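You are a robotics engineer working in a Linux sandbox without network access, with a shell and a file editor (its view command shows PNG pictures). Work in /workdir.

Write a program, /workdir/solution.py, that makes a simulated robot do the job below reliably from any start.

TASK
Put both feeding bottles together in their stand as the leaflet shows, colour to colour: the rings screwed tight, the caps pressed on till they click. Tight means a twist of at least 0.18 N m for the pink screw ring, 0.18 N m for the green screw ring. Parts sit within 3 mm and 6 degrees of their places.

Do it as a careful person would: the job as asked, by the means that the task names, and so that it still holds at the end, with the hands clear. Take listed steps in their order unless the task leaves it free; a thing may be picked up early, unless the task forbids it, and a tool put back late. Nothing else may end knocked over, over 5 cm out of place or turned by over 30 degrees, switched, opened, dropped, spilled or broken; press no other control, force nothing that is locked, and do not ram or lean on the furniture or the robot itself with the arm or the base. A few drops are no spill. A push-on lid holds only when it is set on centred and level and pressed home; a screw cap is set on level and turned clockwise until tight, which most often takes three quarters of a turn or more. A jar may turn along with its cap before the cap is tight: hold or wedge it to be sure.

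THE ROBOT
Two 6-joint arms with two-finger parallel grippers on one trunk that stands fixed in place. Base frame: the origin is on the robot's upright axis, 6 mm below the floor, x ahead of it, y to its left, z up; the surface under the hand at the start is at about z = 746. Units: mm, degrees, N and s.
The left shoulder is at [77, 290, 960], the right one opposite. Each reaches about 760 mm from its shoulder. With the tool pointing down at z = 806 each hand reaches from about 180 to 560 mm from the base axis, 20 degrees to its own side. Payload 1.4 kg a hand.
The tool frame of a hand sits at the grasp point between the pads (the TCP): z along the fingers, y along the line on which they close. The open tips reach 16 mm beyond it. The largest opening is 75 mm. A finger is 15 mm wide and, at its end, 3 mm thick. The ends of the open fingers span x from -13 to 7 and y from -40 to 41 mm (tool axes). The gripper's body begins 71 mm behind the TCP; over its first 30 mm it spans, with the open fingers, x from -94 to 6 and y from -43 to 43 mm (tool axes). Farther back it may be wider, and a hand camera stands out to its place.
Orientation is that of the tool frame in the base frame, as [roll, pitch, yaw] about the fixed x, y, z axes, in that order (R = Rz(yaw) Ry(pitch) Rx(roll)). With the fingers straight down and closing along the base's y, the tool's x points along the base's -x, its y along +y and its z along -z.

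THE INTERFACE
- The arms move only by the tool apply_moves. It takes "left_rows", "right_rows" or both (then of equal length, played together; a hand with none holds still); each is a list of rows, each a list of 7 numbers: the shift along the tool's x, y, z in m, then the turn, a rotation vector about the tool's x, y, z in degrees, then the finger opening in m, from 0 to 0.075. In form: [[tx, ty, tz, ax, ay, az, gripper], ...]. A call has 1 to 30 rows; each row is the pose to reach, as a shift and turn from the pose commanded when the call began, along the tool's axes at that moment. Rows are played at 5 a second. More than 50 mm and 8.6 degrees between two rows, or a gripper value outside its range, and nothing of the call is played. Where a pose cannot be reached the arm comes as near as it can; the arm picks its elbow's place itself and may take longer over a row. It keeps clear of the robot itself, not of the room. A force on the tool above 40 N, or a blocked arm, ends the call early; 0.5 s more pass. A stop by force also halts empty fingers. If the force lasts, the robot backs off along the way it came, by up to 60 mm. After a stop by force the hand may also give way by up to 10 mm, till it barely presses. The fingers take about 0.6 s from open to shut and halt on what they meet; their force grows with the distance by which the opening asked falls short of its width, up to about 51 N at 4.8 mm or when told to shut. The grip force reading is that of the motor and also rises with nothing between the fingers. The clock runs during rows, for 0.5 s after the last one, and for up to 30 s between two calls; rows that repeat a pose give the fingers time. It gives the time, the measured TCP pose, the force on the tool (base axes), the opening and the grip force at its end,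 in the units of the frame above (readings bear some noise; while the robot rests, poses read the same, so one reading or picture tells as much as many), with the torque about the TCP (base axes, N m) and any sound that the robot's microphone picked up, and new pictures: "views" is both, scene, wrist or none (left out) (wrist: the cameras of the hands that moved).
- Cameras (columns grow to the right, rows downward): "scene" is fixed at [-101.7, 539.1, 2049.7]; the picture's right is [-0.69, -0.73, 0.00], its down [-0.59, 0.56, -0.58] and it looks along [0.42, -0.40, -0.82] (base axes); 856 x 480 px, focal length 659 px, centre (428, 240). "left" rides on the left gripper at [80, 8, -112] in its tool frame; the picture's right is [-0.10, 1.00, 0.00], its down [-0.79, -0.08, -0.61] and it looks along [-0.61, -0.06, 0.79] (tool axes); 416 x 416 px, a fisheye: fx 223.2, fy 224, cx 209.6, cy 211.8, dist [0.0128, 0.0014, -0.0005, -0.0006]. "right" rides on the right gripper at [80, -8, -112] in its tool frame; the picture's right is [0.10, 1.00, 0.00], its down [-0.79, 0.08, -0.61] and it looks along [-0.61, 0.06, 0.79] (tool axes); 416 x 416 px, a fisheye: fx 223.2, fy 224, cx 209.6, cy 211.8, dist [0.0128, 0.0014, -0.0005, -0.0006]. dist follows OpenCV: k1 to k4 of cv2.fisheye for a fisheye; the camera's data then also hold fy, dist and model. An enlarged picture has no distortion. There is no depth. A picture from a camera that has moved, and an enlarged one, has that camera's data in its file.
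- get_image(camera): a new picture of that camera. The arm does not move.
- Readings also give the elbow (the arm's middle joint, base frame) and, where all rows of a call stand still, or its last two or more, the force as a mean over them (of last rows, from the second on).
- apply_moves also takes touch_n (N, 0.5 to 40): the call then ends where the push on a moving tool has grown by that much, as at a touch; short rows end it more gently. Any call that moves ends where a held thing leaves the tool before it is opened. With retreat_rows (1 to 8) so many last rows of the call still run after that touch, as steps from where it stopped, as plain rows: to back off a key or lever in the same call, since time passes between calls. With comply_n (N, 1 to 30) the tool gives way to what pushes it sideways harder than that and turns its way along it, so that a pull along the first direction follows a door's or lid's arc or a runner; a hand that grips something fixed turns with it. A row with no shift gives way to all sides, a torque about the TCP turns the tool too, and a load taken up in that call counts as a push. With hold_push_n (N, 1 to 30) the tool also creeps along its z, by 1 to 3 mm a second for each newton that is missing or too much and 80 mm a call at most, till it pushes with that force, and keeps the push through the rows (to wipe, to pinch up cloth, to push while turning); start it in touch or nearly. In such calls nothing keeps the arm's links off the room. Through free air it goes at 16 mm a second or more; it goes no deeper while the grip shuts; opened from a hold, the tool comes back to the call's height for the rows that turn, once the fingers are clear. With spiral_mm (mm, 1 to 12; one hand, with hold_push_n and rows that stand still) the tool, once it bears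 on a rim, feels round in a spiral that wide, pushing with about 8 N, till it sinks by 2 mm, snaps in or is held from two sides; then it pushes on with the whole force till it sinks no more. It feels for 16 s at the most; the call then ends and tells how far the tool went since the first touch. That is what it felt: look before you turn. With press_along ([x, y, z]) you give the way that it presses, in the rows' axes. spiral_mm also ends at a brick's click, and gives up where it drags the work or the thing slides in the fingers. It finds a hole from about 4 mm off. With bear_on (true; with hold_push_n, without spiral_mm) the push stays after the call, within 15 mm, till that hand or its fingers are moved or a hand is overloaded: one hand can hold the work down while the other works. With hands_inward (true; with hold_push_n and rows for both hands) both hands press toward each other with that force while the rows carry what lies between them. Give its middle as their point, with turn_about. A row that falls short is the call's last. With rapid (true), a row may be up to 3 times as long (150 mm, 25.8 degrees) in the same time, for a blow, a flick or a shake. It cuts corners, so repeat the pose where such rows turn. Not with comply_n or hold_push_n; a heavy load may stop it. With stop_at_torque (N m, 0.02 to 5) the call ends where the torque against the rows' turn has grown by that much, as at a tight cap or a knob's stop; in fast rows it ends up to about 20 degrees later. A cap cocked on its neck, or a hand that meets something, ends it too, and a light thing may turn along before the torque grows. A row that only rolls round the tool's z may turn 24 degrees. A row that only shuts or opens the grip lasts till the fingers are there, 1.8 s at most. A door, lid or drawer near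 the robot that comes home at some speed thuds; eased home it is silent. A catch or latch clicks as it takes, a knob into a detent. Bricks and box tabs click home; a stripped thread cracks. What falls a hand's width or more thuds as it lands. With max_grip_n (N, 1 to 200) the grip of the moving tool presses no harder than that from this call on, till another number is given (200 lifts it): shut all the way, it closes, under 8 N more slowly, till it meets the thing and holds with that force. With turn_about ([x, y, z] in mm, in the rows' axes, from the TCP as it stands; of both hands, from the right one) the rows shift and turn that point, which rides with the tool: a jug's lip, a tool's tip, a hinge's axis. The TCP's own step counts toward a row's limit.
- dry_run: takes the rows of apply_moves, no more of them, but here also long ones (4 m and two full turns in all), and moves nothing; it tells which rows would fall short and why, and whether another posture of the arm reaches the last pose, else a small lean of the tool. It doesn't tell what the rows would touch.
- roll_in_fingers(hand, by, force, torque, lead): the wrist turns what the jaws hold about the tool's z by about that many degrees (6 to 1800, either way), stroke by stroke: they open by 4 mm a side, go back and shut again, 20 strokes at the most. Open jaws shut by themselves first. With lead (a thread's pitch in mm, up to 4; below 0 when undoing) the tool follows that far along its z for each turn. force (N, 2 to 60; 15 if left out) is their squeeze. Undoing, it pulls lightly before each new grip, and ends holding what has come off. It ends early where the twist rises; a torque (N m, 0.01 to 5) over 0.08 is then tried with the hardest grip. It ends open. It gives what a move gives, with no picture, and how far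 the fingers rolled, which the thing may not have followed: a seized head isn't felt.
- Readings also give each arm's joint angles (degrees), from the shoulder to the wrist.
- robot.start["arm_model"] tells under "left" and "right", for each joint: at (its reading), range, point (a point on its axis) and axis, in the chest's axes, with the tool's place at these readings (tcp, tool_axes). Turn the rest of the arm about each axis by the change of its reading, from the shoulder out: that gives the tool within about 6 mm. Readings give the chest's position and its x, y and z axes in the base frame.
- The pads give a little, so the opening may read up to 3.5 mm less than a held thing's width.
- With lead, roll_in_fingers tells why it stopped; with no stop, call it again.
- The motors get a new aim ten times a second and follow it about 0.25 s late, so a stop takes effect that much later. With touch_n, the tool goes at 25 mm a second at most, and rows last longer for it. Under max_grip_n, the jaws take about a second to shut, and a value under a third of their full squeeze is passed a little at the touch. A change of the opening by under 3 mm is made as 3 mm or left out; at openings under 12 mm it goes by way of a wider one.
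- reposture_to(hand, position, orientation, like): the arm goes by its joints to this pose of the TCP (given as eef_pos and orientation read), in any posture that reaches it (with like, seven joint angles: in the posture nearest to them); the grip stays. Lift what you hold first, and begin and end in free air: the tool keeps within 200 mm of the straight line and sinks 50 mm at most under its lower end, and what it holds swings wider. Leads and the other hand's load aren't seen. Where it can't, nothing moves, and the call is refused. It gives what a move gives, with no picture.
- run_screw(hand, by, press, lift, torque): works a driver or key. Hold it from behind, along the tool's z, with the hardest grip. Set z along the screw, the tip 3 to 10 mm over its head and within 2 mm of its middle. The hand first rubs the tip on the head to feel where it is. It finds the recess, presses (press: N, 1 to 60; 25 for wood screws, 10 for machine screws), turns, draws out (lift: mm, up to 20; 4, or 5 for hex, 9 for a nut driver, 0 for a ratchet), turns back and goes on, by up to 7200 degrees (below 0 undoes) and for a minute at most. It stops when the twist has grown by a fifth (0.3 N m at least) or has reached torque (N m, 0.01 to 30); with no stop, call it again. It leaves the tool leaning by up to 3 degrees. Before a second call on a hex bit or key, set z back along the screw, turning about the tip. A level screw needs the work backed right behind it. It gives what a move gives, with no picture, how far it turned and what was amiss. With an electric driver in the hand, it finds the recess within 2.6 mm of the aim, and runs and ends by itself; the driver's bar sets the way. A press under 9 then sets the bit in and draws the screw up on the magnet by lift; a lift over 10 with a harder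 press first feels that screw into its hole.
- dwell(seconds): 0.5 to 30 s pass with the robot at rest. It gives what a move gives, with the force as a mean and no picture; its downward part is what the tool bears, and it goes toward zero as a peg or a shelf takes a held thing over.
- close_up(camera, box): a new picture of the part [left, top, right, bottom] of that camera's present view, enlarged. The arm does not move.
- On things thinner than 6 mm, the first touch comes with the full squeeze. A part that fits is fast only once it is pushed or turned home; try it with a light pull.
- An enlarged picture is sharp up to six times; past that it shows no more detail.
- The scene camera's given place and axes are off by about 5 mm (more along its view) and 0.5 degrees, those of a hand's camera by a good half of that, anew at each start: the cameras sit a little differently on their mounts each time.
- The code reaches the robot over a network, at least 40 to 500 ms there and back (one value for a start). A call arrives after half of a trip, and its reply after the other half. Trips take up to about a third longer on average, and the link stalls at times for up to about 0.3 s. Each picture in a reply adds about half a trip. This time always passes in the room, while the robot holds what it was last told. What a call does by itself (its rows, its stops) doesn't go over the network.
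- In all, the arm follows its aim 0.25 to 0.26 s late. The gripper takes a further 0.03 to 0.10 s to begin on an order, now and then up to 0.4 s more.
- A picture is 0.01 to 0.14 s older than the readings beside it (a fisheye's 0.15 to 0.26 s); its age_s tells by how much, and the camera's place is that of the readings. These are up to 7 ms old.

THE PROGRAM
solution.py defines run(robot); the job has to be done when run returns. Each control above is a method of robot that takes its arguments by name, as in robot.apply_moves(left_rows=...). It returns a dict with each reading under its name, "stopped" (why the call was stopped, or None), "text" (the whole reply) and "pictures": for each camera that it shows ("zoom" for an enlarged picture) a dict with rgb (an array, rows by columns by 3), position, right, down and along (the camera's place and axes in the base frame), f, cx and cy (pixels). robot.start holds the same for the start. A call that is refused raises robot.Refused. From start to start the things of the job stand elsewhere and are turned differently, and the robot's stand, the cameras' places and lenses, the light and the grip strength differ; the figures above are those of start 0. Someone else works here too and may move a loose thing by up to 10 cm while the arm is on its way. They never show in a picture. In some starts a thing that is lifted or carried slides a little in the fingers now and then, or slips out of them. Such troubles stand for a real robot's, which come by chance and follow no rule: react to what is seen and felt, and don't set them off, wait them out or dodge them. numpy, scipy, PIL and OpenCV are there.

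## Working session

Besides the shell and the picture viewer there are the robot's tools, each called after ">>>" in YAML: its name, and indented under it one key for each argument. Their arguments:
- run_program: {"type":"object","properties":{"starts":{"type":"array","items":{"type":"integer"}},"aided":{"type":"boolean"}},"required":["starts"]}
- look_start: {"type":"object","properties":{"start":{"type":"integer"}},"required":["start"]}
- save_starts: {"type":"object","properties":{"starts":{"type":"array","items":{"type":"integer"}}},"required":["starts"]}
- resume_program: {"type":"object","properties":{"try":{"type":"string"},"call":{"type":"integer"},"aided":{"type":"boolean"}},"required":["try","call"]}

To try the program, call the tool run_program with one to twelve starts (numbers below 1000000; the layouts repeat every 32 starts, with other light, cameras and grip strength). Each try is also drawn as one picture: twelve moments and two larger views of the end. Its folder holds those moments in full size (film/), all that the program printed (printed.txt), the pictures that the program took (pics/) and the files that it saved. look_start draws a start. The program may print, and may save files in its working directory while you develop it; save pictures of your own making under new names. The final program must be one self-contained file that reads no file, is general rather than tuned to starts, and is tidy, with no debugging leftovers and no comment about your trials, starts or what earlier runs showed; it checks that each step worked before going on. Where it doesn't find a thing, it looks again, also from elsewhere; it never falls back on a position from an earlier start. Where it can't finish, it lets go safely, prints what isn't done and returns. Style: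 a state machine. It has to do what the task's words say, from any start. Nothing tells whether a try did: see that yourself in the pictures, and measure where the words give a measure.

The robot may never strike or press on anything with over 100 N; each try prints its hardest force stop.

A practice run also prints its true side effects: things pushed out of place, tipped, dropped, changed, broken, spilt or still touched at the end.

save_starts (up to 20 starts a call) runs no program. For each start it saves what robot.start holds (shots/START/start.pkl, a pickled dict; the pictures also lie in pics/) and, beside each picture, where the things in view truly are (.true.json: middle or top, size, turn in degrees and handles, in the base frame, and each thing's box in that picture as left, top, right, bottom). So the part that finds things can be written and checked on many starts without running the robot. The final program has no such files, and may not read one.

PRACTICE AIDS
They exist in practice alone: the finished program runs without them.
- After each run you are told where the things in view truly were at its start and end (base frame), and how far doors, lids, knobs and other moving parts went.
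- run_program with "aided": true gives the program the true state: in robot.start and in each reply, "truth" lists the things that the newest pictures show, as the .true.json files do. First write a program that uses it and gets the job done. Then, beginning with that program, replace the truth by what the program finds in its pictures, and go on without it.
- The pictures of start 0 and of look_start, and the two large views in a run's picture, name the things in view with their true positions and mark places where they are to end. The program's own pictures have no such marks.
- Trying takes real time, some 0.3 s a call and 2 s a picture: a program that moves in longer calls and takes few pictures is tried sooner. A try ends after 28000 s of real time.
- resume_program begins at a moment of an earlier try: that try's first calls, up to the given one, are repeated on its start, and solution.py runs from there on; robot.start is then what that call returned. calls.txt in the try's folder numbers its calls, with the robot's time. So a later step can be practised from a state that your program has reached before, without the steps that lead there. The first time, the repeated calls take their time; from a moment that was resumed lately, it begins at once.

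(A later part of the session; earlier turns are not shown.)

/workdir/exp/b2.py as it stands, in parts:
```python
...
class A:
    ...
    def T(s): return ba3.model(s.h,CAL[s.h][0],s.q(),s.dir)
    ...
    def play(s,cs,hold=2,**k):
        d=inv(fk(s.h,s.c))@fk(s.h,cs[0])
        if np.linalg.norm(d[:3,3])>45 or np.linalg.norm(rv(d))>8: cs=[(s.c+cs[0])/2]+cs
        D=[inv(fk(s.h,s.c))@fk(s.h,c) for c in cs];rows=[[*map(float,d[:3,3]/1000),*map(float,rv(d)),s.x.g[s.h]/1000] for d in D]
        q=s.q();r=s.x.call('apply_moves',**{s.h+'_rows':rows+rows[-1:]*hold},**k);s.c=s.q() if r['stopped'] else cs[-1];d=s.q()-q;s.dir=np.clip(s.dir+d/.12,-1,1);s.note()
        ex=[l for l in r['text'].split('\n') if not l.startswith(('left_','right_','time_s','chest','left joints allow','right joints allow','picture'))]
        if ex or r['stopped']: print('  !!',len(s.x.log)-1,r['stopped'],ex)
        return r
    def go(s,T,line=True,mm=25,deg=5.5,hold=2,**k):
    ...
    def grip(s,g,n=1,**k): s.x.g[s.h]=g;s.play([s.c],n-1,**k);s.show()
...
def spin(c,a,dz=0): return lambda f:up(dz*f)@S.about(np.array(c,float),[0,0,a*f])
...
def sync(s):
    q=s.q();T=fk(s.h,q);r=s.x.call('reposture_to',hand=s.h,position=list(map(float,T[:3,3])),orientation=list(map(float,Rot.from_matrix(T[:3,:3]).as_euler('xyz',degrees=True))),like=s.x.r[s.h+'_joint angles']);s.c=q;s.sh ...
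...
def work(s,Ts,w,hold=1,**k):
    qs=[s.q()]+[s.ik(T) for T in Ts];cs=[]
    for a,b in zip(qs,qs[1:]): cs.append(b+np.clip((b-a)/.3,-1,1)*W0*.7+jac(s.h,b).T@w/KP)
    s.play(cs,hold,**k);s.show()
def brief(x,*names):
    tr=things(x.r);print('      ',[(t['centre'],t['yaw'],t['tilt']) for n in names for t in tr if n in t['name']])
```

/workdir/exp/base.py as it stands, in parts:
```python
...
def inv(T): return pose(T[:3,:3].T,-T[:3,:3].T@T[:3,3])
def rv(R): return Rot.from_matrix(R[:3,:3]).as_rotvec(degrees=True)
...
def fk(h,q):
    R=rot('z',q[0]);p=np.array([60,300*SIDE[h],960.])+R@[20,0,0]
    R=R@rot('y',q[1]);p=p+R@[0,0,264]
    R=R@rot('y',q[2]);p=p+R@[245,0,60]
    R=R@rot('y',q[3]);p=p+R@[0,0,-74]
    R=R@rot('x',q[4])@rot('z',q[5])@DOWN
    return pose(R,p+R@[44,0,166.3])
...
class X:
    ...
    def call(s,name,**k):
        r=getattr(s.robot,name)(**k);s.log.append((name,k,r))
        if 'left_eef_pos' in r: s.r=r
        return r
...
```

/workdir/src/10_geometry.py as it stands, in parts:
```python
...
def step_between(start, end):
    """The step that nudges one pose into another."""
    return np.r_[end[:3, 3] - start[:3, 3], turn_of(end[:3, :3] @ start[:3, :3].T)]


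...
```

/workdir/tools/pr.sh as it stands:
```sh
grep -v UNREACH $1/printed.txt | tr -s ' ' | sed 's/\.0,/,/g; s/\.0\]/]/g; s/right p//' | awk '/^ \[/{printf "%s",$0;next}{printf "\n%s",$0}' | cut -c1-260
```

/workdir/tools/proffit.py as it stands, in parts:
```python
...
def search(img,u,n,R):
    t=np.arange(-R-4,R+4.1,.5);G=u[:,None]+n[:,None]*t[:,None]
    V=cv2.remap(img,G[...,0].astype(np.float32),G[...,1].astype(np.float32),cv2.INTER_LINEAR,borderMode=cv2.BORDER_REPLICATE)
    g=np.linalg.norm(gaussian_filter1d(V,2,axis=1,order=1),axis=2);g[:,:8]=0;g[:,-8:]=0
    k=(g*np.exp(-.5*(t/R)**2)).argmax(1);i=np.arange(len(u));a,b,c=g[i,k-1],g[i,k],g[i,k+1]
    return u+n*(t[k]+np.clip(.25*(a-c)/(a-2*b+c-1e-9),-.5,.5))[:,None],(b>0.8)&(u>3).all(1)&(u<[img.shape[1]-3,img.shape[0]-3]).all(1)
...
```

```bash
cd /workdir && python3 - <<'E'
s=open('exp/b2.py').read()
old=s[s.index("        d=inv(fk(s.h,s.c))@fk(s.h,cs[0])"):s.index("        D=[inv(fk")]
new='''        out=[]
        for a,b in zip([s.c]+cs,cs):
            d=inv(fk(s.h,a))@fk(s.h,b);n=int(max(np.linalg.norm(d[:3,3])/45,np.linalg.norm(rv(d))/8))+1;out+=[a+(b-a)*(i+1)/n for i in range(n)]
        cs=out
'''
open('exp/b2.py','w').write(s.replace(old,new))
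E
cat exp/base.py exp/b2.py exp/e10.py > solution.py; cat lay.txt | head -40
```

```text
== start 0 [310.1, 118.4, 973.5] [259.0, -462.0, 969.4] [-101.7  539.1 2049.7] 659.4 12
    amber teat [435.0, -333.0, 766.0] [36.0, 36.0, 40.0] 52.0 0 [746.0, 786.0]
    amber teat [640.0, -29.0, 766.0] [36.0, 36.0, 40.0] -127.0 0 [746.0, 786.0]
    beech bottle stand [494.0, -19.0, 764.0] [200.0, 92.0, 36.0] -14.0 0 [746.0, 782.0]
    blue vent tube [459.0, 196.0, 758.0] [36.0, 36.0, 112.0] -9.0 82 [725.0, 791.0]
    blue vent tube [796.0, 297.0, 758.0] [36.0, 36.0, 112.0] -18.0 82 [729.0, 786.0]
    green feeding bottle [482.0, 308.0, 809.0] [52.0, 52.0, 126.0] -80.0 0 [746.0, 872.0]
    green screw ring [324.0, -398.0, 757.0] [49.0, 49.0, 24.0] 0.0 0 [746.0, 769.0]
    green teat cap [490.0, -210.0, 771.0] [50.0, 50.0, 50.0] 109.0 0 [746.0, 796.0]
    pink feeding bottle [630.0, -409.0, 809.0] [52.0, 52.0, 126.0] -101.0 0 [746.0, 872.0]
    pink screw ring [617.0, 103.0, 757.0] [49.0, 49.0, 24.0] -167.0 0 [746.0, 769.0]
    pink teat cap [339.0, -196.0, 771.0] [50.0, 50.0, 50.0] -123.0 0 [746.0, 796.0]
    white draining block [620.0, 244.0, 764.0] [120.0, 56.0, 36.0] -98.0 0 [746.0, 782.0]
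== start 1 [289.0, 166.2, 994.9] [311.9, -112.8, 974.0] [ 216.8 -736.2 1408.8] 479.4 12
    amber teat [297.0, -225.0, 768.0] [36.0, 36.0, 40.0] 158.0 0 [748.0, 788.0]
    amber teat [611.0, 199.0, 768.0] [36.0, 36.0, 40.0] -104.0 0 [748.0, 788.0]
    beech bottle stand [485.0, 131.0, 766.0] [200.0, 92.0, 36.0] -70.0 0 [748.0, 784.0]
    blue vent tube [289.0, 142.0, 760.0] [36.0, 36.0, 112.0] 13.0 82 [732.0, 789.0]
    blue vent tube [588.0, 275.0, 760.0] [36.0, 36.0, 112.0] 96.0 82 [732.0, 789.0]
    green feeding bottle [333.0, -70.0, 811.0] [52.0, 52.0, 126.0] 133.0 0 [748.0, 874.0]
    green screw ring [315.0, -366.0, 760.0] [49.0, 49.0, 24.0] 110.0 0 [748.0, 772.0]
    green teat cap [510.0, -356.0, 773.0] [50.0, 50.0, 50.0] -33.0 0 [748.0, 798.0]
    pink feeding bottle [469.0, -57.0, 811.0] [52.0, 52.0, 126.0] -161.0 0 [748.0, 874.0]
    pink screw ring [356.0, 311.0, 760.0] [49.0, 49.0, 24.0] 42.0 0 [748.0, 772.0]
    pink teat cap [445.0, -143.0, 773.0] [50.0, 50.0, 50.0] -79.0 0 [748.0, 798.0]
    white draining block [535.0, 349.0, 766.0] [120.0, 56.0, 36.0] -89.0 0 [748.0, 784.0]
== start 2 [251.2, 474.0, 969.6] [269.4, -446.3, 968.2] [ 247.8  789.8 1969.2] 659.4 11
    amber teat [467.0, 217.0, 764.0] [36.0, 36.0, 40.0] -91.0 0 [744.0, 784.0]
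    amber teat [563.0, -138.0, 764.0] [36.0, 36.0, 40.0] -97.0 0 [744.0, 784.0]
    beech bottle stand [533.0, 84.0, 762.0] [200.0, 92.0, 36.0] 7.0 0 [744.0, 780.0]
    blue vent tube [464.0, 324.0, 756.0] [36.0, 36.0, 112.0] -56.0 82 [728.0, 785.0]
    blue vent tube [740.0, 268.0, 757.0] [36.0, 36.0, 112.0] -157.0 82 [727.0, 786.0]
    green feeding bottle [627.0, -66.0, 807.0] [52.0, 52.0, 126.0] 18.0 0 [744.0, 870.0]
    green screw ring [324.0, -386.0, 756.0] [49.0, 49.0, 24.0] 86.0 0 [744.0, 768.0]
    green teat cap [492.0, -274.0, 769.0] [50.0, 50.0, 50.0] 73.0 0 [744.0, 794.0]
    pink feeding bottle [290.0, -87.0, 807.0] [52.0, 52.0, 126.0] -93.0 0 [744.0, 870.0]
    pink screw ring [381.0, -30.0, 756.0] [49.0, 49.0, 24.0] 95.0 0 [744.0, 768.0]
    pink teat cap [478.0, -96.0, 769.0] [50.0, 50.0, 50.0] 175.0 0 [744.0, 794.0]
== start 3 [313.9, 110.3, 973.7] [242.8, -486.3, 1011.8] [-837.3  937.2 2332.6] 659.4 12
    amber teat [416.0, 171.0, 767.0] [36.0, 36.0, 40.0] -179.0 0 [747.0, 787.0]
```

>>> resume_program:
  try: "016_start15"
  call: 337
  aided: true

```text
start 15: the program ran to its end; ended at 596 s after 104 calls; force stops 1, the hardest at 51 N; side effects: feed teat1 is still touched; feed collar green is still touched; picture: runs/018_start15/film.png
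truly, at the start (base frame, mm): beech bottle stand middle [436.0, 1.0, 757.0], turned -83.0 degrees; pink feeding bottle middle [604.0, -166.0, 802.0], turned 75.0 degrees; blue vent tube middle [395.0, 283.0, 751.0], turned -159.0 degrees; amber teat middle [337.0, -11.0, 759.0], turned -175.0 degrees; green feeding bottle middle [572.0, 196.0, 802.0], turned 8.0 degrees; blue vent tube middle [370.0, 179.0, 751.0], turned -95.0 degrees; amber teat middle [533.0, 104.0, 759.0], turned -77.0 degrees; pink screw ring middle [277.0, 318.0, 751.0], turned 145.0 degrees; pink teat cap middle [518.0, -268.0, 764.0], turned 85.0 degrees; green screw ring middle [449.0, -185.0, 751.0], turned -64.0 degrees; green teat cap middle [562.0, -20.0, 764.0], turned 132.0 degrees; white draining block middle [504.0, 311.0, 757.0], turned -86.0 degrees
truly, at the end (base frame, mm): 
     [([493.0, -18.0, 827.0], 132.0, 21), ([428.0, -62.0, 874.0], -86.0, 10), ([418.0, -67.0, 813.0], 42.0, 10)]
  !! 94 stopped in row 2 (right hand): the force on the tool passed its limit at 51 N (the readings are from after the stop); the commanded pose is now the measured one ['stops so far: 1, the hardest at 51 N', 'stopped in row 2 (right hand): the force on the tool passed its limit at 51 N (the readings are from after the stop); the commanded pose is now the measured one']
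94 right p [491.71 -16.72 802.99] lead [0. 0. 0. 0. 0. 0.] F [-4.3, -2.2, 26.2] M [-1.05, 1.55, 0.08] g 44.5 52.2
       [([494.0, -18.0, 825.0], 132.0, 20), ([428.0, -62.0, 874.0], -85.0, 11), ([418.0, -67.0, 813.0], 42.0, 11)]
  !! 95 None ['stops so far: 1, the hardest at 51 N']
95 right p [486.74 -18.16 801.45] lead [-0.18  9.04  5.24 16.87  1.1  -0.8 ] F [4.6, 2.9, 27.9] M [-1.2, 1.74, 0.0] g 44.5 52.4
       [([492.0, -19.0, 825.0], 132.0, 20), ([427.0, -63.0, 874.0], -85.0, 10), ([417.0, -68.0, 813.0], 42.0, 10)]
  !! 96 stopped in row 2 (right hand): the arm was blocked (hand on something outside); the commanded pose is now the measured one ['stops so far: 2, the hardest at 51 N', 'stopped in row 2 (right hand): the arm was blocked (hand on something outside); the commanded pose is now the measured one']
96 right p [485.48 -21.67 808.83] lead [0. 0. 0. 0. 0. 0.] F [0.9, -0.2, 5.6] M [-0.5, 0.62, -0.07] g 44.5 52.9
       [([483.0, -26.0, 820.0], 133.0, 17), ([421.0, -70.0, 874.0], -85.0, 7), ([414.0, -71.0, 812.0], 42.0, 7)]
  !! 97 stopped in row 7 (right hand): the arm was blocked (hand on something outside); the commanded pose is now the measured one ['stops so far: 3, the hardest at 51 N', 'stopped in row 7 (right hand): the arm was blocked (hand on something outside); the commanded pose is now the measured one']
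97 right p [480.37 -25.98 807.04] lead [0. 0. 0. 0. 0. 0.] F [-2.0, -1.1, 6.5] M [-0.4, 0.53, -0.04] g 44.5 51.8
       [([477.0, -28.0, 817.0], 134.0, 16), ([417.0, -72.0, 873.0], -83.0, 5), ([412.0, -72.0, 811.0], 42.0, 5)]
  !! 100 None ['stops so far: 3, the hardest at 51 N']
100 right p [481.31 -24.77 808.17] lead [-0.07 -0.05  0.23  0.02  0.04  0.05] F [-0.8, -0.4, 5.7] M [-0.48, 0.51, -0.06] g 44.5 52.2
  !! 101 None ['stops so far: 3, the hardest at 51 N']
101 right p [481.37 -24.28 808.42] lead [-0.11 -0.08  0.31 -0.03  0.07  0.08] F [-2.9, -2.4, 4.8] M [-0.31, 0.33, -0.06] g 69.5 0.1
  !! 102 None ['stops so far: 3, the hardest at 51 N']
       []
```

```bash
cd /workdir && sh tools/pr.sh runs/018_start15 | grep -v 'stops so far' | head -50; grep UNREACH runs/018_start15/printed.txt | head -3
```

```text
2  [439.27 -51.69 870.16] lead [-0.14 8.17 4.75 2.16 5.77 -1.88] F [-3.7, -1.9, 25.4] M [0.05, -0.2, 0.24] g 47.2 53.9 [([442, -50, 872], 58, 0), ([442, -50, 810], -177, 0), ([437, 0, 757], -84, 0)]
3  [436.76 -51.98 867.65] lead [ 0.08 8.73 4.6 1.16 6.41 -2.22] F [-0.4, -0.7, 24] M [0.01, 0.09, 0.24] g 47.2 52.9 [([441, -53, 872], 49, 0), ([441, -53, 810], 174, 0), ([437, 0, 757], -84, 0)]
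4  [436.85 -50.43 866.84] lead [ 0.48 8.65 4.59 -1.18 8.22 -2.28] F [0.9, -3.4, 28.8] M [-0.33, 0.4, 0.24] g 47.2 53.7 [([441, -53, 872], 41, 0), ([441, -53, 810], 167, 0), ([437, 0, 757], -84, 0)]
5  [437.14 -49.87 866.85] lead [ 0.39 8.81 4.34 -2.15 8.45 -2.37] F [1.1, -1.3, 28.3] M [-0.14, 0.45, 0.2] g 47.2 53.8 [([441, -52, 872], 33, 0), ([441, -52, 810], 159, 0), ([437, 0, 757], -84, 0)]
6  [436.02 -48.42 867.18] lead [ 0.29 8.92 4.1 -2.99 8.36 -2.55] F [-0.9, -3.1, 28.6] M [-0.1, 0.51, 0.2] g 47.2 53.5 [([440, -52, 872], 25, 0), ([441, -53, 810], 151, 0), ([437, 0, 757], -84, 0)]
7  [436.14 -46.62 869.46] lead [ 0.63 9.19 3.67 -4.96 9.67 -2.79] F [-1.3, -2.8, 29.5] M [0.05, 0.43, 0.26] g 47.2 53.5 [([440, -52, 872], 17, 1), ([440, -52, 810], 145, 1), ([437, 0, 757], -84, 0)]
8  [436.95 -45.88 870.43] lead [ 0.72 9.16 3.42 -5.32 9.25 -2.61] F [-1, -5.6, 25.1] M [-0.19, 0.24, 0.22] g 47.2 53.6 [([440, -52, 872], 9, 1), ([440, -52, 810], 137, 1), ([437, 0, 757], -84, 0)]
9  [437.98 -45.62 870.97] lead [ 0.75 8.84 3.89 -6.31 8.64 -2.78] F [-1.4, -5.2, 30.8] M [-0.16, 0.39, 0.23] g 47.2 53.2 [([440, -52, 872], 1, 0), ([440, -52, 810], 129, 0), ([437, 0, 757], -84, 0)]
10  [438.51 -45.41 870.99] lead [ 0.68 8.54 4.3 -7.19 8.02 -2.96] F [-0.6, -5, 23.5] M [-0.13, 0.17, 0.21] g 47.2 53.6 [([440, -51, 872], -7, 0), ([440, -51, 810], 121, 0), ([437, 0, 757], -84, 0)]
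11  [438.6 -44.51 871.19] lead [ 1.17 8.54 4.05 -8.98 8.95 -3.03] F [-1.2, -6.8, 24.4] M [-0.22, 0.15, 0.23] g 47.2 53.9 [([440, -51, 872], -15, 0), ([440, -51, 810], 113, 0), ([437, 0, 757], -85, 0)]
12  [438.93 -44.94 871.16] lead [ 1.29 8.36 4.06 -9.59 8.04 -3.52] F [0.4, -5, 26.7] M [-0.14, 0.26, 0.26] g 47.2 53.7 [([440, -50, 872], -23, 0), ([440, -51, 810], 106, 0), ([437, 0, 757], -85, 0)]
13  [439.47 -45. 871.54] lead [ 1.28 8. 4.14 -9.94 7.34 -3.54] F [-3.6, -7.7, 24.5] M [-0.11, 0.1, 0.27] g 47.2 53.9 [([440, -50, 872], -31, 0), ([440, -51, 810], 98, 0), ([437, 0, 757], -85, 0)]
14  [438.72 -44.87 871.68] lead [ 1.17 8.16 3.49 -9.52 6.7 -3.44] F [2, -6.3, 23] M [-0.29, 0.14, 0.24] g 47.2 53.7 [([440, -50, 872], -39, 0), ([440, -51, 810], 90, 0), ([437, 0, 757], -85, 0)]
15  [437.59 -44.35 870.96] lead [ 1.63 8.15 3.02 -10.43 7.7 -4.07] F [3.1, -5.6, 25.9] M [-0.45, 0.34, 0.26] g 47.2 53.2 [([439, -50, 872], -47, 1), ([440, -50, 810], 82, 1), ([437, 1, 757], -85, 0)]
16  [437.57 -44.09 871.21] lead [ 1.65 7.63 3.66 -10.47 7.08 -4.18] F [2.5, -5.5, 21.2] M [-0.43, 0.17, 0.26] g 47.2 53.4 [([439, -50, 872], -54, 1), ([440, -50, 810], 75, 1), ([437, 1, 757], -85, 0)]
17  [437.32 -44.03 871.19] lead [ 1.68 7.5 3.15 -10.1 6.42 -3.65] F [3.5, -6.3, 22.5] M [-0.49, 0.18, 0.18] g 47.2 53.5 [([439, -49, 872], -63, 1), ([440, -50, 810], 67, 1), ([437, 1, 757], -85, 0)]
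18  [438.36 -46.66 875.41] lead [ 0.21 0.47 0.11 -0.58 0.42 0.09] F [-3.7, -2.7, 1.3] M [-0.02, 0.01, -0.01] g 47.2 53.1
19  [438.49 -46.72 875.81] lead [ 0.23 0.45 0.21 -0.67 0.42 0.07] F [-3.7, -3.1, -1.3] M [-0.04, 0.03, 0] g 70.2 0.0
 !! 20 None ['right hand out of reach, approached as far as the arm can: row 4 (row 4: joint 4 at its end (1 is at the shoulder); short by 13.0 mm and 0.0 degrees)'] [([441, -51, 873], -63, 0), ([441, -51, 810], 66, 0), ([437, 1, 757], -85, 0)]
 margin 50.650272762044736 [ 29.15 58.59 -19.35 -74.24 -0. 0. ]
36 settled 12 [ 4. 2.33 50.33 3.16 -5.48 0.76]
 look cap [561.65 -20.13 737.56] [ 0.9 0.84 57.29] 0.82 1.00
 !! 49 None ['right hand out of reach, approached as far as the arm can: row 2 (row 2: the arm is stretched; short by 11.0 mm and 1.0 degrees)']
 !! 51 None ['right hand out of reach, approached as far as the arm can: row 4 (row 4: the arm is stretched; short by 9.0 mm and 1.0 degrees)']
51 settled 12 [ -3.72 -1.9 11.59 7.27 -13.09 2.33]
54  [566.47 -18.32 752.44] lead [ 0.11 -1.47 -0.25 3.1 -0.15 -0.12] F [-5.9, -3.3, 7.1] M [0.08, 0.05, 0.13] g 44.7 53.5
 look cap [566.58 -19.2 893.63] [-5.21 -0.94 57.06] 0.30 1.00
 margin 54.73207182336932 [ 32.93 25.1 4.97 -59.73 -0.32 -3.18]
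70 settled 12 [ 3.43 -0.26 26.73 -7.69 15.4 0.03]
 look ring [440.57 -51.15 861.07] [-0.01 0.11 57.3 ] 0.00 1.00
85 settled 12 [ 1.26 -2.6 28.99 -6.19 13.27 0.22]
88  [443.82 -48.89 866.25] lead [-1.16 -1.77 -6.02 9.68 2.92 0.89] F [-7.8, -3.7, -0.4] M [0, -0.19, -0.02] g 44.5 52.7 [([440, -50, 875], 134, 9), ([398, -79, 874], -86, 9), ([406, -73, 813], 43, 9)]
89  [444.59 -48.74 858.55] lead [-1.23 -4.99 -5.78 10.27 3.1 0.9 ] F [1.4, 2.8, -4.2] M [0, -0.2, -0.03] g 44.5 52.6 [([441, -50, 866], 134, 9), ([397, -79, 875], -86, 9), ([406, -74, 813], 43, 9)]
90  [446.7 -46.36 828.15] lead [-0.42 -2.25 -1.26 7.9 0.5 0.22] F [3.8, 1.1, 7.3] M [-0.19, 0.47, 0.12] g 44.5 52.3 [([444, -48, 838], 134, 9), ([396, -80, 874], -87, 9), ([404, -75, 812], 42, 9)]
91  [460.48 -35.48 817.34] lead [-0.21 0.17 1.33 10.86 0.81 0.39] F [2.6, -0.5, 19.9] M [-0.85, 1.55, 0.13] g 44.5 52.8 [([459, -38, 829], 133, 13), ([401, -75, 873], -87, 5), ([406, -73, 811], 42, 5)]
92  [473.7 -26.35 811.27] lead [-0.06 1.88 3.15 12.28 0.96 0.04] F [0.5, -1.4, 23.3] M [-0.84, 1.29, 0.09] g 44.5 52.3 [([475, -28, 827], 132, 17), ([415, -70, 873], -87, 3), ([412, -71, 811], 42, 3)]
93  [488.47 -16.88 804.35] lead [-0.12 2.78 4.96 15.54 1.55 -0.2 ] F [-0.2, -1.2, 28.6] M [-1.18, 1.97, 0.19] g 44.5 52.4 [([493, -18, 827], 132, 21), ([428, -62, 874], -86, 10), ([418, -67, 813], 42, 10)]
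94  [491.71 -16.72 802.99] lead [0. 0. 0. 0. 0. 0.] F [-4.3, -2.2, 26.2] M [-1.05, 1.55, 0.08] g 44.5 52.2 [([494, -18, 825], 132, 20), ([428, -62, 874], -85, 11), ([418, -67, 813], 42, 11)]
95  [486.74 -18.16 801.45] lead [-0.18 9.04 5.24 16.87 1.1 -0.8 ] F [4.6, 2.9, 27.9] M [-1.2, 1.74, 0] g 44.5 52.4 [([492, -19, 825], 132, 20), ([427, -63, 874], -85, 10), ([417, -68, 813], 42, 10)]
96  [485.48 -21.67 808.83] lead [0. 0. 0. 0. 0. 0.] F [0.9, -0.2, 5.6] M [-0.5, 0.62, -0.07] g 44.5 52.9 [([483, -26, 820], 133, 17), ([421, -70, 874], -85, 7), ([414, -71, 812], 42, 7)]
97  [480.37 -25.98 807.04] lead [0. 0. 0. 0. 0. 0.] F [-2, -1.1, 6.5] M [-0.4, 0.53, -0.04] g 44.5 51.8 [([477, -28, 817], 134, 16), ([417, -72, 873], -83, 5), ([412, -72, 811], 42, 5)]
100  [481.31 -24.77 808.17] lead [-0.07 -0.05 0.23 0.02 0.04 0.05] F [-0.8, -0.4, 5.7] M [-0.48, 0.51, -0.06] g 44.5 52.2
101  [481.37 -24.28 808.42] lead [-0.11 -0.08 0.31 -0.03 0.07 0.08] F [-2.9, -2.4, 4.8] M [-0.31, 0.33, -0.06] g 69.5 0.1
UNREACHABLE [ 33.72  63.78 -76.24   9.87  -2.41 -14.31]
UNREACHABLE [ 33.69  59.1  -59.38  -2.32  -2.41 -14.28]
UNREACHABLE [ 33.68  63.22 -70.26   4.45  -2.41 -14.27]
```

View /workdir/runs/018_start15/film.png

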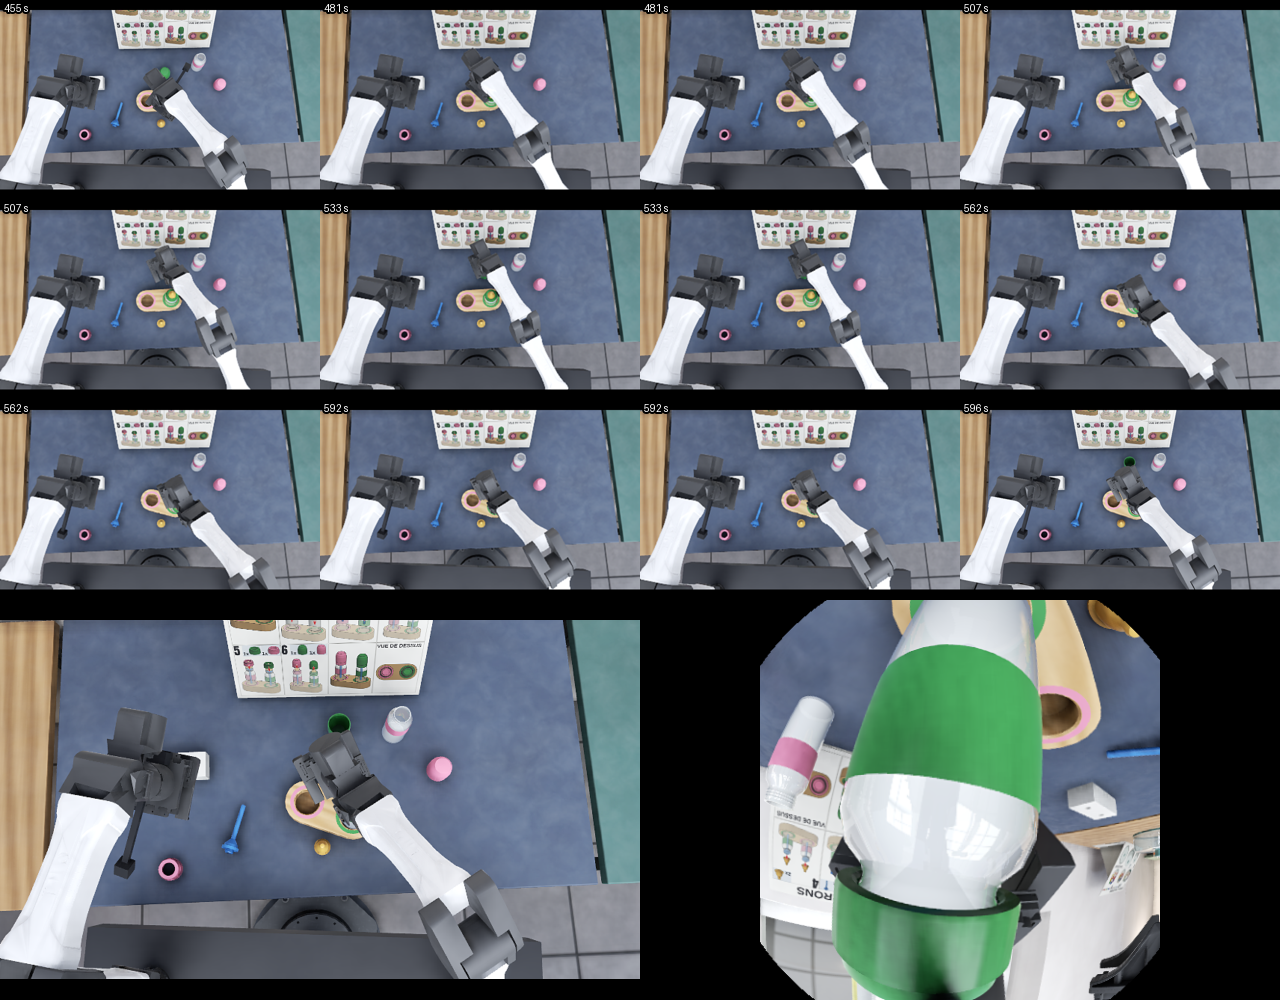

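```bash
cd /workdir && python3 - <<'E'
s=open('exp/b2.py').read()
s=s.replace("""        if ex or r['stopped']: print('  !!',len(s.x.log)-1,r['stopped'],ex)
""","""        ex=[l for l in ex if not l.startswith('stops so far')]
        if ex: print('  !!',len(s.x.log)-1,ex)
        if 'out of reach' in r['text']: sync(s)
""")
open('exp/b2.py','w').write(s)
E
cat > exp/e11.py <<'E'
def main(x):
    L,R=A(x,'left'),A(x,'right');x.call('get_image',camera='right')
    H=R.T();a=0;c=H[:3,3].copy()
    for m in (0,0,.3,.3,.6,.6,.9,.9,.9,1.2,1.2,1.2,1.5,1.5,1.5,1.8,1.8,2.1,2.1):
        a=S.step_between(H,R.T())[5]
        work(R,[spin(c,a-k*2.5)(1)@H for k in range(1,5)],[0,0,-15,-m,-.1*m,0],hold=3);brief(x,'green screw','green feed','stand')
    work(R,[R.T()],np.zeros(6));R.grip(70);brief(x,'green screw','green feed','stand')
E
cat exp/base.py exp/b2.py exp/e11.py > solution.py
python3 - <<'E'
import re,numpy as np
for blk in open('/workdir/lay.txt').read().split('== start ')[1:]:
    m=re.search(r'stand (\[.*?\]) \[.*?\] (\S+)',blk);c=np.array(eval(m[1]))[:2];y=np.radians(float(m[2]));u=np.array([np.cos(y),np.sin(y)])
    print(blk.split()[0],c,m[2],[[int(np.hypot(*(c+s*52*u-[60,k]))) for k in (300,-300)] for s in (-1,1)])
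E
```

```text
0 [494. -19.] -14.0 [[490, 483], [587, 553]]
1 [485. 131.] -70.0 [[424, 629], [493, 584]]
2 [533.  84.] 7.0 [[476, 565], [564, 653]]
3 [ 570. -186.] -68.0 [[657, 516], [752, 533]]
4 [553. -49.] -93.0 [[577, 580], [633, 529]]
5 [343.   1.] 104.0 [[457, 387], [367, 443]]
6 [457.  45.] -84.0 [[441, 557], [505, 497]]
7 [453.  24.] 111.0 [[524, 495], [438, 528]]
8 [430. -22.] -22.0 [[441, 438], [539, 491]]
9 [ 610. -130.] 82.0 [[725, 555], [673, 599]]
10 [ 553. -121.] 50.0 [[650, 480], [649, 570]]
11 [479.  64.] -79.0 [[448, 582], [516, 530]]
12 [476.  -7.] -95.0 [[491, 543], [545, 476]]
13 [343. 109.] 92.0 [[374, 456], [313, 539]]
14 [526.  43.] 97.0 [[564, 554], [503, 605]]
15 [436.   1.] -83.0 [[444, 510], [518, 456]]
16 [405.  27.] -134.0 [[448, 527], [437, 423]]
17 [514.  10.] 15.0 [[505, 500], [575, 599]]
18 [426. -56.] 44.0 [[511, 388], [514, 491]]
19 [ 548. -111.] 114.0 [[685, 528], [591, 523]]
20 [ 433. -161.] -15.0 [[551, 356], [635, 441]]
21 [362. 121.] -81.0 [[320, 556], [386, 482]]
22 [462. -49.] -19.0 [[484, 443], [580, 508]]
23 [458. 186.] 7.0 [[366, 591], [462, 666]]
24 [ 461. -201.] -22.0 [[596, 372], [687, 456]]
25 [ 471. -109.] -157.0 [[601, 505], [562, 401]]
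26 [359. 111.] 78.0 [[374, 461], [339, 556]]
27 [289.  72.] -67.0 [[275, 468], [371, 408]]
28 [537.   4.] 7.0 [[521, 519], [602, 612]]
29 [461.  22.] -81.0 [[453, 541], [525, 490]]
30 [332. 134.] 124.0 [[366, 493], [272, 535]]
31 [422. 205.] -77.0 [[353, 656], [401, 588]]
```

>>> resume_program:
  try: "016_start15"
  call: 337
  aided: true

```text
start 15: the program ran to its end; ended at 497 s after 22 calls; force stops 0; side effects: none; picture: runs/019_start15/film.png
truly, at the start (base frame, mm): beech bottle stand middle [436.0, 1.0, 757.0], turned -83.0 degrees; pink feeding bottle middle [604.0, -166.0, 802.0], turned 75.0 degrees; blue vent tube middle [395.0, 283.0, 751.0], turned -159.0 degrees; amber teat middle [337.0, -11.0, 759.0], turned -175.0 degrees; green feeding bottle middle [572.0, 196.0, 802.0], turned 8.0 degrees; blue vent tube middle [370.0, 179.0, 751.0], turned -95.0 degrees; amber teat middle [533.0, 104.0, 759.0], turned -77.0 degrees; pink screw ring middle [277.0, 318.0, 751.0], turned 145.0 degrees; pink teat cap middle [518.0, -268.0, 764.0], turned 85.0 degrees; green screw ring middle [449.0, -185.0, 751.0], turned -64.0 degrees; green teat cap middle [562.0, -20.0, 764.0], turned 132.0 degrees; white draining block middle [504.0, 311.0, 757.0], turned -86.0 degrees
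truly, at the end (base frame, mm): beech bottle stand middle [439.0, -6.0, 757.0], turned -87.0 degrees; pink feeding bottle middle [604.0, -166.0, 802.0], turned 75.0 degrees; blue vent tube middle [442.0, -59.0, 831.0], turned 110.0 degrees; amber teat middle [337.0, -11.0, 759.0], turned -175.0 degrees; green feeding bottle middle [442.0, -58.0, 810.0], turned 37.0 degrees; blue vent tube middle [370.0, 179.0, 751.0], turned -95.0 degrees; amber teat middle [442.0, -59.0, 899.0], turned 31.0 degrees; pink screw ring middle [277.0, 318.0, 751.0], turned 145.0 degrees; pink teat cap middle [518.0, -268.0, 764.0], turned 85.0 degrees; green screw ring middle [442.0, -58.0, 872.0], turned -89.0 degrees; green teat cap middle [562.0, -20.0, 764.0], turned 132.0 degrees; white draining block middle [504.0, 311.0, 757.0], turned -86.0 degrees; leaflet middle [781.0, -10.0, 872.0], turned -87.0 degrees
] lead [-1.07  5.73  1.92  0.57 -2.58 -1.78] F [-0.3, 2.9, 11.8] M [0.39, 0.37, 0.21] g 47.2 53.5
       [([439.0, -53.0, 873.0], -25.0, 1), ([441.0, -53.0, 810.0], 100.0, 1), ([437.0, 0.0, 757.0], -85.0, 0)]
13 right p [438.97 -53.62 874.54] lead [-1.04  5.54  1.7   0.12 -3.12 -1.48] F [-4.8, -0.3, 18.8] M [0.27, 0.39, 0.17] g 47.2 53.8
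       [([438.0, -53.0, 873.0], -33.0, 2), ([440.0, -53.0, 810.0], 92.0, 2), ([437.0, 0.0, 757.0], -85.0, 0)]
14 right p [437.87 -53.36 874.62] lead [-1.24  4.67  3.25 -0.22 -4.77 -1.01] F [-5.1, -0.6, 11.0] M [0.51, 0.25, 0.17] g 47.2 54.0
       [([438.0, -52.0, 873.0], -41.0, 2), ([440.0, -53.0, 810.0], 84.0, 2), ([437.0, 0.0, 757.0], -85.0, 0)]
15 right p [436.71 -53.49 873.94] lead [-1.35  4.64  3.08 -0.12 -5.2  -1.06] F [-1.5, 2.6, 13.0] M [0.39, 0.24, 0.23] g 47.2 53.7
       [([437.0, -52.0, 873.0], -49.0, 2), ([439.0, -52.0, 811.0], 76.0, 2), ([437.0, 0.0, 757.0], -85.0, 0)]
16 right p [436.46 -53.37 874.13] lead [-1.34  4.35  3.11 -0.24 -5.78 -0.9 ] F [3.4, 5.7, 13.7] M [0.55, 0.35, 0.22] g 47.2 53.4
       [([436.0, -51.0, 873.0], -58.0, 3), ([439.0, -52.0, 811.0], 68.0, 3), ([437.0, 0.0, 757.0], -85.0, 0)]
17 right p [435.75 -53.48 874.46] lead [-1.52  3.93  3.55 -0.08 -7.37 -0.8 ] F [1.8, 6.1, 13.4] M [0.62, 0.36, 0.2] g 47.2 53.8
       [([436.0, -51.0, 873.0], -65.0, 3), ([439.0, -53.0, 811.0], 60.0, 3), ([437.0, -1.0, 757.0], -85.0, 0)]
18 right p [436.17 -53.21 874.48] lead [-1.57  3.48  4.24 -0.56 -7.74 -1.01] F [4.2, 7.4, 15.5] M [0.68, 0.31, 0.23] g 47.2 53.1
       [([436.0, -51.0, 873.0], -73.0, 3), ([439.0, -53.0, 811.0], 53.0, 3), ([438.0, -2.0, 757.0], -86.0, 0)]
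19 right p [434.64 -53.87 874.38] lead [-1.76  3.91  3.74  0.37 -9.15 -0.38] F [2.4, 6.8, 12.9] M [0.76, 0.25, 0.2] g 47.2 54.3
       [([435.0, -51.0, 873.0], -81.0, 4), ([438.0, -54.0, 811.0], 45.0, 4), ([438.0, -4.0, 757.0], -86.0, 0)]
20 right p [434.79 -55.44 874.5 ] lead [-1.63  4.17  3.37  0.73 -9.46 -0.77] F [2.7, 7.0, 13.1] M [0.9, 0.26, 0.13] g 47.2 54.1
       [([435.0, -52.0, 873.0], -89.0, 4), ([438.0, -56.0, 811.0], 38.0, 4), ([438.0, -5.0, 757.0], -87.0, 0)]
21 right p [435.93 -54.1  877.21] lead [-0.07  0.4  -0.04  0.28 -0.36  0.23] F [5.6, 4.5, 3.0] M [0.02, -0.01, -0.01] g 47.2 53.3
22 right p [435.94 -53.92 877.42] lead [-0.06  0.31  0.08  0.04 -0.41  0.23] F [-2.3, -0.5, -0.6] M [0.04, -0.03, -0.05] g 70.2 0.1
       [([442.0, -58.0, 872.0], -89.0, 0), ([442.0, -58.0, 810.0], 37.0, 0), ([439.0, -6.0, 757.0], -87.0, 0)]
```

```bash
cd /workdir && sh tools/pr.sh runs/019_start15 | sed 's/lead \[[^]]*\]//'
```

```text
2  [441.91 -50.87 874.2 ]  F [-6.2, -4.2, 12] M [0.07, -0.17, 0.15] g 47.2 54.0 [([443, -51, 872], 57, 1), ([442, -50, 810], -178, 1), ([437, 0, 757], -84, 0)]
3  [441.3 -49.48 874.03]  F [-4.8, -3.4, 12.3] M [0.02, -0.15, 0.15] g 47.2 53.2 [([443, -50, 872], 48, 0), ([442, -50, 810], 173, 0), ([437, 0, 757], -84, 0)]
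4  [440.79 -49.99 873.88]  F [-4.4, -4.5, 14.9] M [0.26, -0.06, 0.16] g 47.2 53.7 [([442, -50, 872], 39, 0), ([442, -50, 810], 164, 0), ([437, 0, 757], -84, 0)]
5  [439.88 -49.92 873.68]  F [-4.6, -3.7, 13.6] M [0.24, -0.04, 0.16] g 47.2 53.6 [([441, -51, 872], 31, 0), ([441, -51, 810], 155, 0), ([437, 0, 757], -84, 0)]
6  [439.05 -50.53 873.66]  F [-4.8, -2.7, 13.1] M [0.24, 0.07, 0.18] g 47.2 53.8 [([441, -51, 872], 23, 0), ([441, -51, 810], 147, 0), ([437, 0, 757], -84, 0)]
7  [439.84 -51.67 873.73]  F [-6, -3.2, 13.7] M [0.13, 0.2, 0.12] g 47.2 53.9 [([441, -52, 872], 14, 0), ([441, -52, 810], 139, 0), ([437, 0, 757], -84, 0)]
8  [439.6 -53.3 874.19]  F [-5.6, -2.6, 12.2] M [0.25, 0.24, 0.13] g 47.2 53.2 [([441, -53, 872], 6, 0), ([441, -53, 810], 131, 0), ([437, 0, 757], -84, 0)]
9  [440.48 -52.97 873.98]  F [-4.2, -1.1, 13.6] M [0.29, 0.21, 0.19] g 47.2 53.6 [([441, -53, 872], -2, 0), ([441, -53, 810], 123, 0), ([437, 0, 757], -84, 0)]
10  [440.13 -52.92 874.04]  F [-4.1, -1.2, 12.8] M [0.22, 0.3, 0.15] g 47.2 53.6 [([440, -53, 872], -9, 1), ([441, -53, 810], 116, 1), ([437, 0, 757], -84, 0)]
11  [439.62 -53.47 873.95]  F [-2.7, 0.8, 13.7] M [0.41, 0.26, 0.13] g 47.2 53.8 [([440, -53, 872], -18, 1), ([441, -53, 810], 107, 1), ([437, 0, 757], -84, 0)]
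12  [438.83 -53.9 874.25]  F [-0.3, 2.9, 11.8] M [0.39, 0.37, 0.21] g 47.2 53.5 [([439, -53, 873], -25, 1), ([441, -53, 810], 100, 1), ([437, 0, 757], -85, 0)]
13  [438.97 -53.62 874.54]  F [-4.8, -0.3, 18.8] M [0.27, 0.39, 0.17] g 47.2 53.8 [([438, -53, 873], -33, 2), ([440, -53, 810], 92, 2), ([437, 0, 757], -85, 0)]
14  [437.87 -53.36 874.62]  F [-5.1, -0.6, 11] M [0.51, 0.25, 0.17] g 47.2 54.0 [([438, -52, 873], -41, 2), ([440, -53, 810], 84, 2), ([437, 0, 757], -85, 0)]
15  [436.71 -53.49 873.94]  F [-1.5, 2.6, 13] M [0.39, 0.24, 0.23] g 47.2 53.7 [([437, -52, 873], -49, 2), ([439, -52, 811], 76, 2), ([437, 0, 757], -85, 0)]
16  [436.46 -53.37 874.13]  F [3.4, 5.7, 13.7] M [0.55, 0.35, 0.22] g 47.2 53.4 [([436, -51, 873], -58, 3), ([439, -52, 811], 68, 3), ([437, 0, 757], -85, 0)]
17  [435.75 -53.48 874.46]  F [1.8, 6.1, 13.4] M [0.62, 0.36, 0.2] g 47.2 53.8 [([436, -51, 873], -65, 3), ([439, -53, 811], 60, 3), ([437, -1, 757], -85, 0)]
18  [436.17 -53.21 874.48]  F [4.2, 7.4, 15.5] M [0.68, 0.31, 0.23] g 47.2 53.1 [([436, -51, 873], -73, 3), ([439, -53, 811], 53, 3), ([438, -2, 757], -86, 0)]
19  [434.64 -53.87 874.38]  F [2.4, 6.8, 12.9] M [0.76, 0.25, 0.2] g 47.2 54.3 [([435, -51, 873], -81, 4), ([438, -54, 811], 45, 4), ([438, -4, 757], -86, 0)]
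20  [434.79 -55.44 874.5 ]  F [2.7, 7, 13.1] M [0.9, 0.26, 0.13] g 47.2 54.1 [([435, -52, 873], -89, 4), ([438, -56, 811], 38, 4), ([438, -5, 757], -87, 0)]
21  [435.93 -54.1 877.21]  F [5.6, 4.5, 3] M [0.02, -0.01, -0.01] g 47.2 53.3
22  [435.94 -53.92 877.42]  F [-2.3, -0.5, -0.6] M [0.04, -0.03, -0.05] g 70.2 0.1 [([442, -58, 872], -89, 0), ([442, -58, 810], 37, 0), ([439, -6, 757], -87, 0)]
```

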